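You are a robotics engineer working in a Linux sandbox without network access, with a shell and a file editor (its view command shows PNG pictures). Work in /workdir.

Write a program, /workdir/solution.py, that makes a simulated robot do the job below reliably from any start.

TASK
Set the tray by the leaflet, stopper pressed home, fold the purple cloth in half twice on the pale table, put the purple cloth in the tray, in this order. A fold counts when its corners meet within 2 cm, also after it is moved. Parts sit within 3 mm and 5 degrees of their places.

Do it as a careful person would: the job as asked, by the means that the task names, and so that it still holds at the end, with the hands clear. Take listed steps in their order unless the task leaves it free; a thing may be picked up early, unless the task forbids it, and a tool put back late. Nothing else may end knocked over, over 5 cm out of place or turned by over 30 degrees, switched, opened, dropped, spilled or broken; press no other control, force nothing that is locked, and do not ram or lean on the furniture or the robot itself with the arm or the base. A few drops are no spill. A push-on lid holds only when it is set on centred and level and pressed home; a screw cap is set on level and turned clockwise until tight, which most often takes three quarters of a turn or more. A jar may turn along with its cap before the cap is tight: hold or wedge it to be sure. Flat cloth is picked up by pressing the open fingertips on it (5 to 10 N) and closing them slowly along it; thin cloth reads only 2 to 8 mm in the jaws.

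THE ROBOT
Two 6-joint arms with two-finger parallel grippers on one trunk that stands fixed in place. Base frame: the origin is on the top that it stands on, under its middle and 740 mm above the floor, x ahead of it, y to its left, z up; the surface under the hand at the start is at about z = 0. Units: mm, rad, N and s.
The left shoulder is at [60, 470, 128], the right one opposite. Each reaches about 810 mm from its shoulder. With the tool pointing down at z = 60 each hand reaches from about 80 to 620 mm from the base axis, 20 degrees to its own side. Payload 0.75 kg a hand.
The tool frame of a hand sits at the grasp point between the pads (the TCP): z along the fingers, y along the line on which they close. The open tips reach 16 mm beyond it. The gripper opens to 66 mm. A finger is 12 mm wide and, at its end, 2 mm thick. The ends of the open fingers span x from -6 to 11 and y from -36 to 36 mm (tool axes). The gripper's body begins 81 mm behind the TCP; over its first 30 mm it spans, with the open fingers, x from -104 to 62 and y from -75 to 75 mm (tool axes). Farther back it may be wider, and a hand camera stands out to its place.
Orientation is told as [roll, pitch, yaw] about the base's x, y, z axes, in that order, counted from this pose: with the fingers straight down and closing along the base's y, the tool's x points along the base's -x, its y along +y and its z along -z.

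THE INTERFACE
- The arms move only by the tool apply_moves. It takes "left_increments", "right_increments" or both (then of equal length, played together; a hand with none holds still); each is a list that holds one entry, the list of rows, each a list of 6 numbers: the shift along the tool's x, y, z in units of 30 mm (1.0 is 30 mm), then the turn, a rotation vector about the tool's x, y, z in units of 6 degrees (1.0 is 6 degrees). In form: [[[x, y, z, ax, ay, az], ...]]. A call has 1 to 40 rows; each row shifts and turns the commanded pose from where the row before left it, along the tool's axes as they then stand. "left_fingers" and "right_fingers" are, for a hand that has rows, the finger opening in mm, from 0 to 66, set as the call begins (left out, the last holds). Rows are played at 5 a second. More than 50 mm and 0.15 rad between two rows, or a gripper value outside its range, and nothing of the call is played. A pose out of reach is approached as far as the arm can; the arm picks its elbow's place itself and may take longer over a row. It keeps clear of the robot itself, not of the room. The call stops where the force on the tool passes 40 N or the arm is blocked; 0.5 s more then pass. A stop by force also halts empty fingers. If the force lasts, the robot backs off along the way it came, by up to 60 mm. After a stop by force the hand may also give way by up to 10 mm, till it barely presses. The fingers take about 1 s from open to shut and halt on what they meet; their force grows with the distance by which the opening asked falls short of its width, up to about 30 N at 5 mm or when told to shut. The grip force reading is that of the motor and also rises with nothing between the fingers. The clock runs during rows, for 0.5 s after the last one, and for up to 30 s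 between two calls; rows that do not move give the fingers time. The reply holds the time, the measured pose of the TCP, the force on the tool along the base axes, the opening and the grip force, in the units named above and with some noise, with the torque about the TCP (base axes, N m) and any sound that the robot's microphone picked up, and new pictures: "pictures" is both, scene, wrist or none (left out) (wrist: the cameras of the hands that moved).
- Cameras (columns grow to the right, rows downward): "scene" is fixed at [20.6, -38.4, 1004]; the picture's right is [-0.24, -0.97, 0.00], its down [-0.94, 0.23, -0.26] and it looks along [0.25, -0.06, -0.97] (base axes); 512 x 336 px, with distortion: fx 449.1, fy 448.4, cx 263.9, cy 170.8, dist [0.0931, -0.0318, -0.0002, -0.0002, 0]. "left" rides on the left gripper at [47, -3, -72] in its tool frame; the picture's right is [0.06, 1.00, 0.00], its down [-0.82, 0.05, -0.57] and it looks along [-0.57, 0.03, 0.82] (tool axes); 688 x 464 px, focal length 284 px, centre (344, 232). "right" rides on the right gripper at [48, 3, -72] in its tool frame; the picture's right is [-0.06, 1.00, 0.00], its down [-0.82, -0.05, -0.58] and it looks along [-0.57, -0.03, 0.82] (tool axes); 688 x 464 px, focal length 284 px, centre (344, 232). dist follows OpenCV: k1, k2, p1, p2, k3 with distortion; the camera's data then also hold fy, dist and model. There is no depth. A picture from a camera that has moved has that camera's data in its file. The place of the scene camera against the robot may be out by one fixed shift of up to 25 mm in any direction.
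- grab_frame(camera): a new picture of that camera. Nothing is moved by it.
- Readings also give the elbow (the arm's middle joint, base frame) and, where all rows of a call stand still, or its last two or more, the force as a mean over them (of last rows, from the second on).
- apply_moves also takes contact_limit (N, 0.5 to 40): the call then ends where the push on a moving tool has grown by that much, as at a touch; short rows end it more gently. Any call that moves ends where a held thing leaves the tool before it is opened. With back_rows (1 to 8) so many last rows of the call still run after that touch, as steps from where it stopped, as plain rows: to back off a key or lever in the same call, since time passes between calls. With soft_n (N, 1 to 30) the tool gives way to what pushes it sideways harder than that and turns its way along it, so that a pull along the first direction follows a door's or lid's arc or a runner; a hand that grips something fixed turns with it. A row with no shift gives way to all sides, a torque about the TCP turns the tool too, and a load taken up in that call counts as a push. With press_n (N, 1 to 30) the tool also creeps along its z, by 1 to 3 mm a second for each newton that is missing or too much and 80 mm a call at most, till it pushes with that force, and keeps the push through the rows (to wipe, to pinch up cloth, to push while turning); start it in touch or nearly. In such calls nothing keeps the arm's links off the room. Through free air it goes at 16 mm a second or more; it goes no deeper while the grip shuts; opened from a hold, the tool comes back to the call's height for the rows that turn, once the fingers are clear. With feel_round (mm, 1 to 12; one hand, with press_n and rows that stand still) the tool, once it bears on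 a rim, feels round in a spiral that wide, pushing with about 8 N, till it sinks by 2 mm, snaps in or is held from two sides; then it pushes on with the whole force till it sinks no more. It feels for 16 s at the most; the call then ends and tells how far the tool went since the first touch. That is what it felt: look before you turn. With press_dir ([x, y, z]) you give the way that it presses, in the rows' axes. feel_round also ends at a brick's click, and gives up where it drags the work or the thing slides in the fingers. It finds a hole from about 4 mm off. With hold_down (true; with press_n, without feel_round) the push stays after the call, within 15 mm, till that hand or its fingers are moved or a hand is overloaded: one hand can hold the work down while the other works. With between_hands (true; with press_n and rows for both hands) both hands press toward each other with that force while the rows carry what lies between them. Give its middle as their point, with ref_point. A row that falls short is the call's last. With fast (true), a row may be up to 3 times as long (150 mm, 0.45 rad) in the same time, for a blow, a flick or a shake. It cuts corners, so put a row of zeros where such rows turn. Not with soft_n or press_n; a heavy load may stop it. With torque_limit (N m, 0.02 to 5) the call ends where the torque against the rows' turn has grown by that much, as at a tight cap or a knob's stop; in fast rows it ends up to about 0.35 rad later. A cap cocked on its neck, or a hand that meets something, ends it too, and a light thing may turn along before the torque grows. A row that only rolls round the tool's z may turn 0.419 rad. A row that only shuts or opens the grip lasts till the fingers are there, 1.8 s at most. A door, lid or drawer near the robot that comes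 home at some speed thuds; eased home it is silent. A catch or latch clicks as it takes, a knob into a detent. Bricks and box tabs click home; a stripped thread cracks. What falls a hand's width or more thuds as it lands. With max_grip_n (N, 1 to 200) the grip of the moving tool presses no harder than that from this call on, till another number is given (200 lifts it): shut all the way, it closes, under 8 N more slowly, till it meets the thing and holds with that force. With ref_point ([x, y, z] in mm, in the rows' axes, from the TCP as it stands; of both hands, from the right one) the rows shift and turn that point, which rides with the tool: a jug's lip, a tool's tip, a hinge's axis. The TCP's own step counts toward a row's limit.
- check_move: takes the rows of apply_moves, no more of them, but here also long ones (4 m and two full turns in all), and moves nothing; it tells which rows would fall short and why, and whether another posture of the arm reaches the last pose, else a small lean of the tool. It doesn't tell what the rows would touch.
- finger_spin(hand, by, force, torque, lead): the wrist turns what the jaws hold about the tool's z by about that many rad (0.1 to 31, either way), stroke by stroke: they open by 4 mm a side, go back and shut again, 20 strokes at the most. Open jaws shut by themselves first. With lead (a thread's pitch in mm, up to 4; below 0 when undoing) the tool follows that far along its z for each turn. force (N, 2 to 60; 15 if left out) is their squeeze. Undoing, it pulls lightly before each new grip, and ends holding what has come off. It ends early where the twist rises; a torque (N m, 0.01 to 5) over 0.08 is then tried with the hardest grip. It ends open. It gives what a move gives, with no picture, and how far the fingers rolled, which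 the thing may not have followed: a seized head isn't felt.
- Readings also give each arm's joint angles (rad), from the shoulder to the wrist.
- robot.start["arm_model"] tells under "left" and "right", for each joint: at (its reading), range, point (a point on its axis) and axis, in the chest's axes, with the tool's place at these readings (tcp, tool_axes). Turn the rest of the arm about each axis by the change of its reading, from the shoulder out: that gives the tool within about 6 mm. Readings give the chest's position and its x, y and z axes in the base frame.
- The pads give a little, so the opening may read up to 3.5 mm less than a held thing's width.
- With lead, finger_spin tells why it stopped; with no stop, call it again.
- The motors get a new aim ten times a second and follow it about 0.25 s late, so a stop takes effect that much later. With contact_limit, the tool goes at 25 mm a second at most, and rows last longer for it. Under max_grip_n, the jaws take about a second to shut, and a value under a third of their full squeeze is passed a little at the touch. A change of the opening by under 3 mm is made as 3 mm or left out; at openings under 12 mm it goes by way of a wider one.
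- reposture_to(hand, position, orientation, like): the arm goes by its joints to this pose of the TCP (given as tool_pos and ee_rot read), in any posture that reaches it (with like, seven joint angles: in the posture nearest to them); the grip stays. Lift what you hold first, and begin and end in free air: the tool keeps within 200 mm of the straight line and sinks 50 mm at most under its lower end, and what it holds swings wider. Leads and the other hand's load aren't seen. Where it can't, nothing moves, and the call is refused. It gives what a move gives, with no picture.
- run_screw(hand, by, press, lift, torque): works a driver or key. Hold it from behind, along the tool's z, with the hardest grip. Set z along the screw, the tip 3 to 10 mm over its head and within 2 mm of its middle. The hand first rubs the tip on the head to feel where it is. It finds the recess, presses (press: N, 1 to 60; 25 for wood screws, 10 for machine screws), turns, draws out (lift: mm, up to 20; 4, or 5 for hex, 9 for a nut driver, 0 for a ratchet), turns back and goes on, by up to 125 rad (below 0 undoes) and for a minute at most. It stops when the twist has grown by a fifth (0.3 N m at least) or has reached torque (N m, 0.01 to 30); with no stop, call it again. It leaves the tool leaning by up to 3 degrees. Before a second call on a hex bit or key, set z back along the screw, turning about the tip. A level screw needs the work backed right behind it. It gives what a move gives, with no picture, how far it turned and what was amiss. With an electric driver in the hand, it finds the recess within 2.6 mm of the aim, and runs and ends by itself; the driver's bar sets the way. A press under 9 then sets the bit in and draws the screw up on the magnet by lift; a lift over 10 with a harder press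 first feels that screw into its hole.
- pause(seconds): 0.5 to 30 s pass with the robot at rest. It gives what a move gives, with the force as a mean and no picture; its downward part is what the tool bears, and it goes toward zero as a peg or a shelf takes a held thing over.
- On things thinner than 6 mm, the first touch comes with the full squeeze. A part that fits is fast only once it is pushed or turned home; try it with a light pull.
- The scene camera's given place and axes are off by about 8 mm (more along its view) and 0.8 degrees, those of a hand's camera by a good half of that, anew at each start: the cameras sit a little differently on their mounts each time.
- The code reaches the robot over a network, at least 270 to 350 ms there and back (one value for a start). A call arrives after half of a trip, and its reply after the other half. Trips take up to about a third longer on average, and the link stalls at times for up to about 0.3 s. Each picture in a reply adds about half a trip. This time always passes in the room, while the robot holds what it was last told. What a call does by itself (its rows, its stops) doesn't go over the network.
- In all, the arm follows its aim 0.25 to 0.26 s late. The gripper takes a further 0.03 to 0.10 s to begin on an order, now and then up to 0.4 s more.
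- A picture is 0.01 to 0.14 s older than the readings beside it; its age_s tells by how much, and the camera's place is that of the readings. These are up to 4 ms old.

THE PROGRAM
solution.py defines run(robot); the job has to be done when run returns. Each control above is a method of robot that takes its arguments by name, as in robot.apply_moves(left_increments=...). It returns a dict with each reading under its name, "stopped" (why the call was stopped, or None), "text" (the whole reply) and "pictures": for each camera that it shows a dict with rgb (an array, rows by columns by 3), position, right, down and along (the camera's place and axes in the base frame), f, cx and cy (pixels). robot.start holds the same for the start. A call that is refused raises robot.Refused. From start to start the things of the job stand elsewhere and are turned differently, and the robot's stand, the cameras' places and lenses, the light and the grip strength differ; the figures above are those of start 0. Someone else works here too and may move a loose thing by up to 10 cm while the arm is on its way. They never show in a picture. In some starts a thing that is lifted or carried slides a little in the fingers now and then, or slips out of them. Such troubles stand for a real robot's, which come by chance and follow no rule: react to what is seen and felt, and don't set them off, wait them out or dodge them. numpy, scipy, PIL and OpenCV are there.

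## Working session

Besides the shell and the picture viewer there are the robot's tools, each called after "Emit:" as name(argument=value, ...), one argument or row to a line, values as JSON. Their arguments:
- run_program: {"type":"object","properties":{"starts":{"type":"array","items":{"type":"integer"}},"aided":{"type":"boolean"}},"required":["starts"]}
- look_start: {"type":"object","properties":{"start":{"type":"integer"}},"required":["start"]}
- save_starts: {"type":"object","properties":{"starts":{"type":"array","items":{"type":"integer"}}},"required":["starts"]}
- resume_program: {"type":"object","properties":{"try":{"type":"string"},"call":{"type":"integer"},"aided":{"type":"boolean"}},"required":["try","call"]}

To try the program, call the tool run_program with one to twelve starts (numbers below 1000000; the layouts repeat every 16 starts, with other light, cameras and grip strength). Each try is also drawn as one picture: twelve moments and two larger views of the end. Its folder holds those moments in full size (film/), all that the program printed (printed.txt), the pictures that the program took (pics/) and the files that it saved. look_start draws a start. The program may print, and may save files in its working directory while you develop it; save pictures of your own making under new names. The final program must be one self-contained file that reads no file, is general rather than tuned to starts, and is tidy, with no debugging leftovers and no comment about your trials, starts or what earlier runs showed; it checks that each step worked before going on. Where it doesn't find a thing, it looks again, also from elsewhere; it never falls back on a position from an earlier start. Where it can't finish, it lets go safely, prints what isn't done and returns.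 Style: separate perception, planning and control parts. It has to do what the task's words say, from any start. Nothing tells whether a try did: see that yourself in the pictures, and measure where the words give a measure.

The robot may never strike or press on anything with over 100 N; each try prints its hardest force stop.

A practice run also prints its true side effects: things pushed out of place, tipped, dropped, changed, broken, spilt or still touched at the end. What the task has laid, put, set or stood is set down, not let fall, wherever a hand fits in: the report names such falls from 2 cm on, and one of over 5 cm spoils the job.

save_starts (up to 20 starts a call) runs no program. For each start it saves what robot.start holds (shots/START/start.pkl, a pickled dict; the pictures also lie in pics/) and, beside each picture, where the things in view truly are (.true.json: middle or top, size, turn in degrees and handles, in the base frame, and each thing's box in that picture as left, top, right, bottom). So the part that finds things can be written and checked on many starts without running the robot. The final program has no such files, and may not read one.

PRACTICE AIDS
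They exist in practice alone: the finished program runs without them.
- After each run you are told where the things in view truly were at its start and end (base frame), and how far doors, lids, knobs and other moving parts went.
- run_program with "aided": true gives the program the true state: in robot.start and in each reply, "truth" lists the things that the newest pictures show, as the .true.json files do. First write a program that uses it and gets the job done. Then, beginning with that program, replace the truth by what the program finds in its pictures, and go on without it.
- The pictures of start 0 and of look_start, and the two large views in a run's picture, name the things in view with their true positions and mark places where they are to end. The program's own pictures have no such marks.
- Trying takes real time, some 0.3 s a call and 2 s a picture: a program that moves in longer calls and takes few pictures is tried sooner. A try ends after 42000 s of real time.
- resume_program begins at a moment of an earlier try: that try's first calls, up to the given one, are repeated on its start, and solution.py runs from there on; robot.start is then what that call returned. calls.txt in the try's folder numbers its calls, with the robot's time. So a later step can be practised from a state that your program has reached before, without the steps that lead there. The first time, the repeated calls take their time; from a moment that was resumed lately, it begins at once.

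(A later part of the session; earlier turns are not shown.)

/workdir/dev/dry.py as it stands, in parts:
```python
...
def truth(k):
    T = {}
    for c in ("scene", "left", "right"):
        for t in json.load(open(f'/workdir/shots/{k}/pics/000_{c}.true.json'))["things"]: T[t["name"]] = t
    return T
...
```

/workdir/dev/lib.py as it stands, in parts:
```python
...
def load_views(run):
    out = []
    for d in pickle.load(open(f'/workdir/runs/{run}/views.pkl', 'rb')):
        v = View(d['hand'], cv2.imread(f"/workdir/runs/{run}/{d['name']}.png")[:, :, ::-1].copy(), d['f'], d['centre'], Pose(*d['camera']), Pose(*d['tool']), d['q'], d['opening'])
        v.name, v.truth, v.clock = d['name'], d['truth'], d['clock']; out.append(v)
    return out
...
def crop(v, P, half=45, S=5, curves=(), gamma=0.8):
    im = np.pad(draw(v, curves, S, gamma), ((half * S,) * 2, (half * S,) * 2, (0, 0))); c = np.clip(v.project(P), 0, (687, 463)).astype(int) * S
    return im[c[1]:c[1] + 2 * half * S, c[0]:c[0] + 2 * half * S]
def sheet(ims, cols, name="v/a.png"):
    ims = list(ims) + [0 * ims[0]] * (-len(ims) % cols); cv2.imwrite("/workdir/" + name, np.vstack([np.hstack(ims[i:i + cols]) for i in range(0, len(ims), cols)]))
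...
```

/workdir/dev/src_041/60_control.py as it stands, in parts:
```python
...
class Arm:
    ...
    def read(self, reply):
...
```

View /workdir/v/a.png

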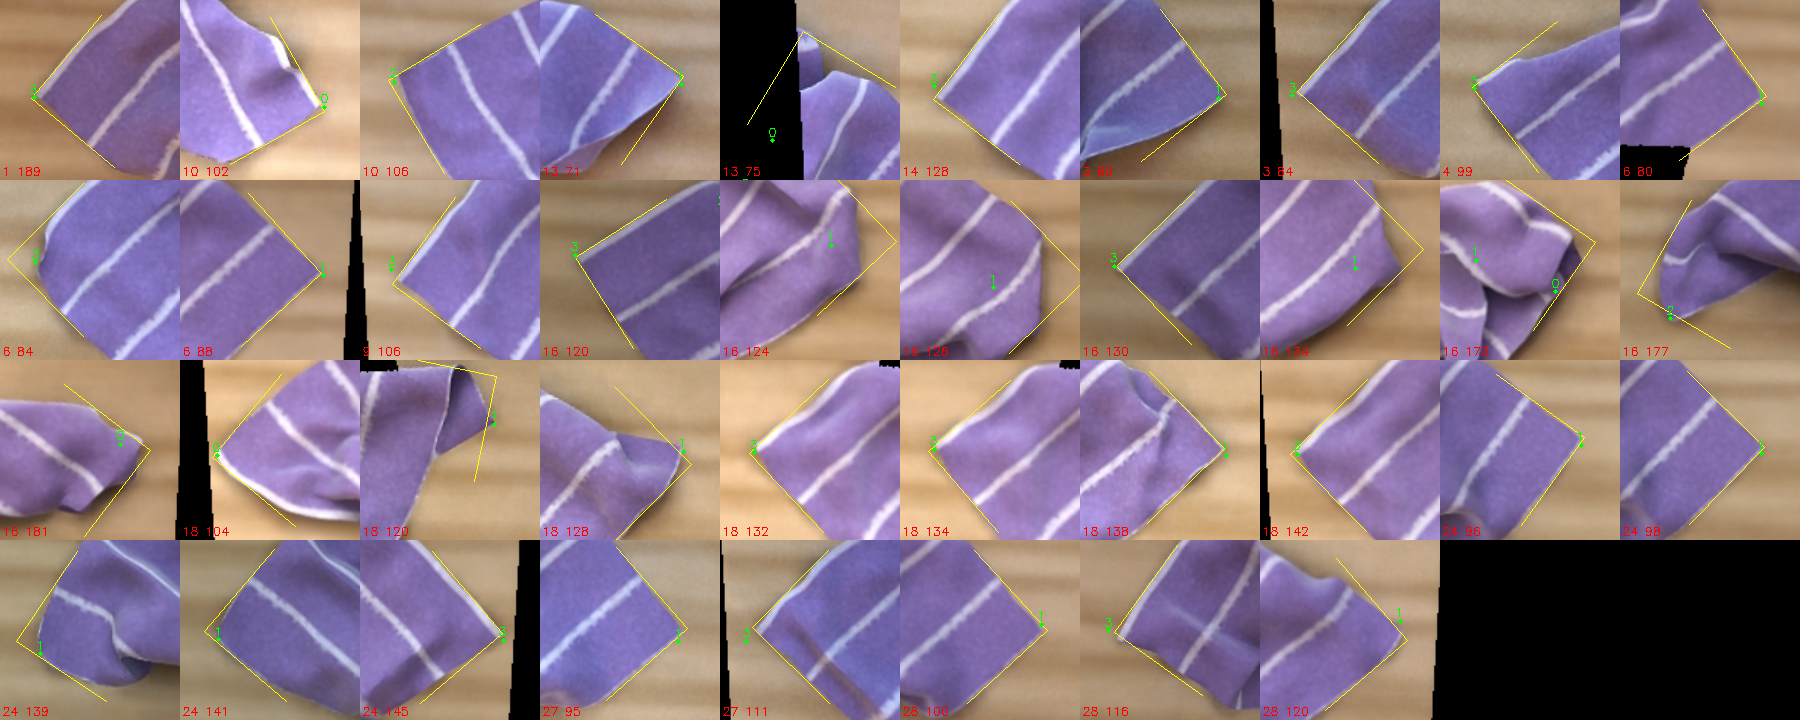

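```bash
cd /workdir && grep -h "holding" runs/041_start24/log.txt | tail -8 | cut -c1-80; tail -4 runs/041_start24/calls.txt | cut -c1-200; echo; cut -c1-200 runs/041_start19/log.txt | sed -n 20,62p; cat src/70_tray_work.py
```

```text
277 t=738 holding ((left 2.5 33))
278 t=746 holding ((left 2.2 33.1))
290 t=779 holding ((right 2.2 5.5))
291 t=787 holding ((right 2.2 5))
294 t=802 holding ((right 2.2 4.9))
295 t=810 holding ((right 2.2 5.2))
308 t=845 holding ((left 2.2 3.5))
309 t=852 holding ((left 2.2 4.5))
320 881.4 s apply_moves
321 883.5 s apply_moves
322 885.8 s apply_moves
323 889.7 s apply_moves

60 t=149 plan stopper (left -0.445 25 False -0.785 [0.0 0.0 -1.0] [150 40 11.0] 0)
64 t=159 seen left stopper [340 235 21.5] tilt 0 sup 0.70 | err [2.4 -3.1 0.5] 0 last 0.684
71 t=170 gripped [-0.2 -0.1 -0.1] 23 33.2
72 t=171 held [0.5 0.3 -0.7] [-0.2 0.0 -0.0] 0.522
74 t=176 held [-0.8 -0.2 1.8] [-0.0 -0.0 0.0] 0.615
78 t=182 lowered [0.5 0.5 -2.4] [1.2 -0.2 7.4] 23
84 t=193 check stopper [150 41 9.5] tilt 0 sup 0.56 | err [1.4 -3.2 -1.5] 0 [-253 512 -68]
84 t=193 plan stopper (right -0.376 25 False 1.31 [0.0 0.0 -1.0] [403 -471 78] 0)
88 t=208 seen right stopper [149 41 12.1] tilt 0 sup 0.52 | err [0.4 -2.7 1.1] 0 last 0.517
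94 t=218 gripped [1.3 0.8 0.1] 0 23.6
94 t=218 take failed [1.3 0.8 0.1] 0
100 t=229 check stopper [144 61 -7.9] tilt 10 sup 0.09 | err [3.2 -52 -18.9] 180 [-259 533 -86]
110 t=264 found stopper [141 111 12.2] tilt 176 sup 0.61 | err [0.3 -2.2 1.2] 180
110 t=264 found bowl [444 28.6 21.7] tilt 1 sup 0.67 | err [1.3 -3.4 0.7] 0
110 t=264 plan stopper None
110 t=264 SETBACK the stopper cannot be taken
121 t=323 found stopper [305 -509 13.2] tilt 107 sup 0.57 | err [164 -622 2.2] 180
121 t=323 found bowl [444 28.6 21.2] tilt 0 sup 0.67 | err [1.3 -3.4 0.2] 0
121 t=323 plan stopper None
121 t=323 SETBACK the stopper cannot be taken
132 t=379 found stopper [305 -510 12.2] tilt 108 sup 0.59 | err [164 -623 1.2] 180
132 t=379 found bowl [445 28.6 21.3] tilt 1 sup 0.66 | err [1.7 -3.4 0.3] 0
132 t=379 plan stopper None
132 t=379 SETBACK the stopper cannot be taken
143 t=433 found stopper [141 111 11.9] tilt 176 sup 0.61 | err [0.1 -2.2 0.9] 180
143 t=433 found bowl [444 28.6 21.1] tilt 0 sup 0.67 | err [1.4 -3.4 0.1] 0
143 t=433 plan stopper None
143 t=433 SETBACK the stopper cannot be taken
154 t=491 found stopper [319 -464 11.2] tilt 15 sup 0.44 | err [178 -577 0.2] 180
154 t=491 found bowl [444 28.6 21.1] tilt 1 sup 0.67 | err [1.5 -3.4 0.1] 0
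171 t=564 found stopper [318 -464 11.4] tilt 15 sup 0.49 | err [177 -577 0.4] 180
171 t=564 found bowl [444 28.8 21.2] tilt 0 sup 0.69 | err [1.5 -3.2 0.2] 0
171 t=564 plan stopper None
171 t=564 SETBACK the stopper cannot be taken
182 t=618 found stopper [318 -463 12.7] tilt 17 sup 0.48 | err [177 -576 1.7] 180
182 t=618 found bowl [445 28.9 21.3] tilt 1 sup 0.66 | err [2.1 -3.1 0.3] 0
199 t=690 found stopper [318 -462 12.7] tilt 16 sup 0.48 | err [177 -575 1.7] 180
199 t=690 found bowl [444 28.8 21.0] tilt 0 sup 0.69 | err [1.3 -3.2 0.0] 0
199 t=690 plan stopper None
199 t=690 SETBACK the stopper cannot be taken
210 t=742 found stopper [81 198 12.6] tilt 81 sup 0.18 | err [-60 85 1.6] 180
210 t=742 found bowl [444 28.4 21.0] tilt 0 sup 0.67 | err [1.5 -3.6 0.0] 0
227 t=812 found stopper [402 385 16.4] tilt 71 sup 0.53 | err [261 272 5.4] 180
# =============================================================================
# Control: setting the tray
# =============================================================================

SURE = 0.42         # support from which a fit is believed


class TrayWork:
    """Puts flask, stopper and bowl in their places, as the leaflet shows them."""

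    def __init__(self, crew, views):
        self.crew, self.rig, self.arms, self.room = crew, crew.rig, crew.arms, crew.room
        self.placed = set()         # the parts that a close look has shown in their seats
        self.misses = []            # the places where a close look did not show the part
        self.stopper_tight = False
        self.cloth_moves = 0
        self.note_parts(views)

    # ---- finding -------------------------------------------------------------

    def note_part(self, views, shape):
        """Records where the views show a part; if they do not show it, it is forgotten."""
        ghosts = [place for place in self.misses if self.missed(place) > 1]
        part = find_part(views, shape, self.room, ghosts)
        if SEATS[shape] in RINGS or SEATS[shape] in self.placed:
            at_home = refit_upright(nearest_views(views, self.home(shape).centre), self.home(shape), 6)
            if at_home.support > max(SURE, part.support - 0.12 if part else 0):
                part = at_home
        self.room.parts.pop(shape, None)
        if part and part.support > 0.2:
            self.room.parts[shape] = part
        say("found", show(part))  #D

    def note_parts(self, views):
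        for shape in SEATS:
            if shape in self.placed:
                self.room.parts[shape] = self.home(shape)
            else:
                self.note_part(views, shape)

    def look_again(self):
        """Surveys the table, and from more places if that does not show every part well."""
        for thorough in (False, True):
            self.note_parts(self.crew.survey(thorough))
            if all(shape in self.placed or shape in self.room.parts and self.room.parts[shape].support > 0.5
                   for shape in SEATS):
                return

    def missed(self, place):
        return sum(dist(place, miss) < 25 for miss in self.misses)

    def home(self, shape):
        seat = self.room.parts[SEATS[shape]]
        foot = seat.top - 10 * UP if shape is STOPPER else seat.foot
        return Part(shape, foot + shape.height / 2 * UP)

    def is_seated(self, part):
        """Whether a part is seen upright in its seat."""
        if part.support < SURE or SEATS[part.shape] not in self.room.parts:
            return False
        off = part.centre - self.home(part.shape).centre
        aside, above, tilt = (5.0, 9.0, 0.25) if part.shape is STOPPER else (4.0, 6.0, 0.08)
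        return np.hypot(*off[:2]) < aside and off[2] < above and part.tilt < tilt

    def note_close(self, part):
        """Records a part as a close look shows it."""
        self.room.parts[part.shape] = part
        self.placed.discard(part.shape)
        if self.is_seated(part):
            self.placed.add(part.shape)

    # ---- taking and putting --------------------------------------------------

    def holds(self, hand, grasp):
        return abs(self.arms[hand].opening + 1.5 - grasp.width) < 4.5

    def keep_holding(self, hand, grasp):
        if not self.holds(hand, grasp):
            raise Setback("a part has slipped out of the fingers")

    def take(self, hand, part, grasp):
        """Grips and lifts a part. Returns it in tool axes, or None after noting where it is now."""
        arm, shape = self.arms[hand], part.shape
        self.crew.park(OTHER[hand])
        views = self.crew.inspect(hand, grasp.pose, opening=FULL_OPEN)
        seen = refit(views, part)
        if seen.support < 0.62:
            other = fit_any_way(views, shape, part.centre[:2], self.room.level(part.centre[:2]))
            seen = other if other.support > seen.support + 0.04 else seen
        say("seen", hand, show(seen), "last", refit(views[-1:], seen, 2).support)  #D
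        if min(seen.support, refit(views[-1:], seen, 2).support) < SURE:
            self.misses.append(part.centre)
            self.look_again()
            return None
        self.note_close(seen)
        if angle_between(seen.axis, part.axis) > 0.2 or shape in self.placed:
            return None
        pose = holding_pose(part.moved(grasp.pose.inverse()), seen, grasp.pose.R)
        near = backed_off(pose, min(shape.height / 2 + 18, 45))
        self.rig.move({hand: near}, fingers={hand: grasp.opening}, rest=2)
        self.rig.settle({hand: near}, 1.0, 3)
        self.rig.move({hand: pose}, step=8)
        self.rig.settle({hand: pose}, 0.9, 2)
        if dist(arm.pose.p, pose.p) < 4:
            held = seen.moved(arm.pose.inverse())
            self.rig.fingers({hand: 0})
            say("gripped", arm.pose.p - pose.p, arm.opening, arm.grip)  #D
            if self.holds(hand, grasp):
                self.rig.move({hand: arm.pose.shifted(25 * UP)}, step=10, pictures="wrist")
            if self.holds(hand, grasp):
                return self.see_held(hand, Part(shape, held.centre * (1, 0, 1),
                                                unit(held.axis * (1, 0, 1))))
        say("take failed", arm.pose.p - pose.p, arm.opening)  #D
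        self.let_go(hand, grasp)
        self.check(hand, shape)
        return None

    def see_held(self, hand, held):
        """How a part sits in the fingers by now, from the picture of the last move."""
        seen = held_part(self.rig.picture(hand), held)
        keep(self.rig.picture(hand), "held"); say("held", seen.centre - held.centre, np.degrees(seen.axis - held.axis), seen.support)  #D
        return seen if seen.support > 0.3 else held

    def let_go(self, hand, grasp):
        arm = self.arms[hand]
        self.rig.fingers({hand: min(arm.opening + 8, grasp.opening)}, rows=2)
        self.rig.fingers({hand: grasp.opening}, rows=1)
        self.rig.move({hand: backed_off(arm.pose, 55)}, step=15)

    def lower(self, hand, held, grasp, target, exactly):
        """Sets a held part down from just above a target until it bears.

        Returns the part in tool axes and how far above the target it has stopped.
        """
        arm = self.arms[hand]
        for _ in range(3):
            self.keep_holding(hand, grasp)
            self.rig.move({hand: holding_pose(held, target, arm.pose.R).shifted(15 * UP)},
                          step=15, pictures="wrist")
            self.keep_holding(hand, grasp)
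            before, held = held, self.see_held(hand, held)
            if dist(before.foot, held.foot) < 3:
                break
        pose = holding_pose(held, target, arm.pose.R)
        for height, tolerance in ((13, 0.6), (6, 1.5))[not exactly:]:
            self.rig.move({hand: pose.shifted(height * UP)}, step=4)
            self.rig.settle({hand: pose.shifted(height * UP)}, tolerance)
        height = self.crew.press_down(hand, pose, 1.8)
        say("lowered", arm.pose.p - pose.p, arm.force, arm.opening)  #D
        return held, height

    def put_home(self, hand, held, grasp):
        """Tries to set a held part into its seat. Returns the part in tool axes, and the outcome."""
        arm, shape, kind = self.arms[hand], held.shape, SEATS[held.shape]
        for _ in range(3):
            pose = placement(self.room, arm, held, self.home(shape), grasp.opening)[0]
            if pose is None or angle_between(pose.R[:, 2], -UP) > 0.7:
                break
            seat = refit_upright(self.crew.inspect(hand, pose, held=held), self.room.parts[kind], 14)
            say("seat", show(seat), seat.centre - self.room.parts[kind].centre)  #D
            self.keep_holding(hand, grasp)
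            if seat.support < 0.56:
                self.placed.discard(kind)
                break
            self.room.parts[kind] = seat
            held, height = self.lower(hand, held, grasp, self.home(shape), True)
            if height < (7 if shape is STOPPER else 4) or self.snapped():
                return held, True
            self.rig.move({hand: arm.pose.shifted(15 * UP)}, step=8)
        return held, False

    def put_down(self, hand, held, grasp, targets):
        """Sets a held part on the table at the first target that the arm can reach."""
        arm = self.arms[hand]
        for target in targets:
            pose = placement(self.room, arm, held, target, grasp.opening)[0]
            if pose:
                self.crew.travel(hand, pose.shifted(25 * UP), held)
                return self.lower(hand, held, grasp, target, False)[0]
        raise Setback(f"there is no room to put the {held.shape.name} down")

    def check(self, hand, shape):
        """Looks at a part from where the hand has drawn back to, and from one side."""
        arm = self.arms[hand]
        self.rig.fingers({hand: FULL_OPEN}, rows=2, pictures="wrist")
        views = [self.rig.picture(hand)]
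        keep(views[0], "check")  #D
        stands = [Pose(arm.pose.apply((-20, aside, -15)), arm.pose.R) for aside in (50, -50)]
        views += [self.crew.look(hand, stand) for stand in stands if arm.margin(stand) > 0.05][:2]
        seen = refit(views, self.room.parts[shape])
        say("check", show(seen), seen.centre - self.home(shape).centre)  #D
        self.note_close(seen)
        if seen.support < SURE:
            self.look_again()

    def snapped(self):
        """Whether the stopper has been heard to snap in since it was last taken."""
        self.stopper_tight |= any("snap" in sound for sound in self.rig.sounds)
        return self.stopper_tight

    # ---- the steps -----------------------------------------------------------

    def move_part(self, part, move):
        hand, grasp, shape = move.hand, move.grasp, part.shape
        homeward = dist(move.target.centre, self.home(shape).centre) < 1
        held = self.take(hand, part, grasp)
        if not held:
            return
        if shape is STOPPER:
            self.rig.sounds, self.stopper_tight = [], False
        held, seated = self.put_home(hand, held, grasp) if homeward else (held, False)
        if not seated:
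            spots = relay_spots(self.room, self.arms, shape)
            held = self.put_down(hand, held, grasp, [move.target] * (not homeward)
                                 + [Part.resting(shape, spot, 0) for spot in spots])
        self.room.parts[shape] = held.moved(self.arms[hand].pose)
        self.let_go(hand, grasp)
        if homeward and not seated:
            self.look_again()
        else:
            self.check(hand, shape)

    def press_stopper(self):
        """Presses the stopper with the shut finger tips, and feels whether it is home."""
        arm, top = self.arms["right"], self.room.parts[STOPPER].top
        pose = tips_at(top, hand_axes(arm.bearing(top)))
        self.crew.travel("right", pose.shifted(25 * UP), opening=8)
        self.rig.settle({"right": pose.shifted(8 * UP)})
        self.crew.press_down("right", pose, 1.5)
        self.rig.press("right", 26)
        proud = arm.tips[2] - self.home(STOPPER).top[2]
        self.stopper_tight = self.snapped() or proud < 3.2
        say("pressed", arm.pose.p - pose.p, arm.force, proud, self.stopper_tight)  #D
        self.rig.move({"right": pose.shifted(55 * UP)}, step=10)
        self.check("right", STOPPER)

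    def next_part(self):
        """The first part in the leaflet's order that is not yet in its place, or None."""
        return next((shape for shape in SEATS if shape not in self.placed
                     or shape is STOPPER and not self.snapped()), None)

    def under_cloth(self, part, move):
        """Whether the cloth hides a part, lies on it or is in the way of the fingers."""
        if not part:
            return True
        rim = part.centre[:2] + (part.shape.radius + 10) * along(np.linspace(0, 2 * np.pi, 16))
        around = np.mean(self.room.cloth.distance(at_level(rim, 3)) < 2)
        return around > 0.4 or around > 0 and (not move or move.grasp.in_cloth or move.merit < -2
                                               or part.support < 0.55 or self.missed(part.centre))

    def advance(self, shape, move_cloth):
        """Does the next thing that a part needs."""
        if shape in self.placed:
            return self.press_stopper()
        part = self.room.parts.get(shape)
        move = part and plan_move(self.room, self.arms, part, self.home(shape))
        say("plan", shape.name, move and (move.hand, move.merit, move.grasp.width, move.grasp.in_cloth, move.grasp.pose.yaw, move.grasp.pose.R[:, 2], move.target.centre, move.target.tilt))  #D
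        if self.under_cloth(part, move) and self.cloth_moves < 4:
            self.cloth_moves, self.misses = self.cloth_moves + 1, []
            move_cloth(part)
            self.look_again()
        elif move:
            self.move_part(part, move)
        else:
            self.misses += [part.centre] if part else []
            raise Setback(f"the {shape.name} cannot be " + ("taken" if part else "found"))

    def set_tray(self, move_cloth):
        """Works through the leaflet. `move_cloth` takes the cloth off a part."""
        if any(shape not in self.room.parts or self.room.parts[shape].support < 0.3 for shape in SEATS):
            self.look_again()
        for _ in range(30):
            shape = self.next_part()
            if shape is None:
                return
            try:
                self.advance(shape, move_cloth)
            except Setback:
                say("SETBACK", sys.exc_info()[1])  #D
                self.crew.put_everything_down()
                self.look_again()
        raise Unfinished(f"the {shape.name} is not in its place")

    def confirm(self):
        """Whether a close look shows all three parts in their seats. Others are struck off."""
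        middle = (self.room.parts[SMALL_RING].centre + self.room.parts[LARGE_RING].centre)[:2] / 2
        yaw, arm = self.room.tray.yaw, self.arms["right"]
        stands = [leaning(self.room, arm, at(middle - 75 * along(yaw + swerve), 150), hand_axes(yaw + swerve))
                  for swerve in (0.6, 0.0, -0.6)]
        views = [self.crew.look("right", stand, opening=FULL_OPEN) for stand in stands]
        for shape in SEATS:
            seen = refit_upright(views, self.home(shape), 8)
            say("confirm", show(seen), seen.centre - self.home(shape).centre)  #D
            if seen.support < SURE:
                self.placed.discard(shape)
        return self.next_part() is None
```

```bash
cd /workdir && sed -n 84,100p runs/041_start19/calls.txt | tr '\n' ';'; grep -n "snd\|stop\]" runs/041_start19/log.txt | head; cat > dev/c2.py <<'E'
exec(open('/workdir/dev/lib.py').read())
vs=[v for v in load_views('041_start19') if 185<v.clock<231]
for v in vs: print(v.name, v.clock, v.truth['cork stopper']['centre'], v.truth['cork stopper']['tilt'])
sheet([cv2.resize(crop(v,np.array([149,50,11.]),100,2),(300,300)) for v in vs],5)
E
python3 dev/c2.py; grep -h "gripped" runs/0{29,30,33,41}*/log.txt | awk '{print $(NF-1)}' | sort -n | tr '\n' ' '
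```

```text
84 192.6 s apply_moves;85 198.1 s apply_moves;86 203.4 s apply_moves;87 205.5 s apply_moves;88 207.5 s apply_moves;89 210.8 s apply_moves;90 212.0 s apply_moves;91 213.9 s apply_moves;92 215.1 s apply_moves;93 216.4 s apply_moves;94 218.4 s apply_moves;95 219.9 s apply_moves;96 221.3 s apply_moves;97 223.2 s apply_moves;98 224.9 s apply_moves;99 227.1 s apply_moves;100 229.4 s apply_moves;d043_check_left 188.3 [149.0, 44.0, 11.0] 0
d044_look_left 190.4 [149.0, 44.0, 11.0] 0
d045_look_left 192.6 [149.0, 44.0, 11.0] 0
d046_look_right 203.4 [149.0, 44.0, 11.0] 0
d047_look_right 205.5 [149.0, 44.0, 11.0] 0
d048_look_right 207.5 [149.0, 44.0, 11.0] 0
d049_check_right 224.9 [141.0, 113.0, 11.0] 180
d050_look_right 227.1 [141.0, 113.0, 11.0] 180
d051_look_right 229.4 [141.0, 113.0, 11.0] 180
0 0 0 19.6 19.8 19.9 20 20 20 20 20 20 20.3 21.2 22.9 22.9 22.9 22.9 22.9 22.9 22.9 23 23 23 23 23 23 23 23 23 23 23.1 23.1 23.1 23.1 23.1 23.1 23.1 23.1 23.1 23.2 23.2 23.2 23.2 23.2 23.2 23.2 23.2 23.2 23.2 23.2 23.4 23.4 23.4 23.4 23.4 23.4 23.4 23.4 23.5 23.5 23.5 23.5 23.6 23.6 23.6 23.6 23.9 33.5 33.5 33.8 33.9 33.9 33.9 33.9 34.3 34.3 34.3 34.4 34.4 34.4 34.4 34.5 34.5 34.5 34.5 34.5 34.6 34.6 34.6 34.6 34.6 34.6 34.6 34.6 34.6 34.6 34.6 34.6 34.6 34.7 34.7 34.7 34.7 34.7 34.7 34.8 34.8 34.8 35.2 54 54 54.4 54.5 54.6 54.6 54.7 54.7 54.8 55.4 55.4 55.6 55.8 55.9 55.9 55.9 55.9 56 56.1 56.1 56.1 56.1 56.1 56.2 56.2 56.2 56.2 56.2 56.2 56.2 56.2 56.3 56.3 56.3 56.3 
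```

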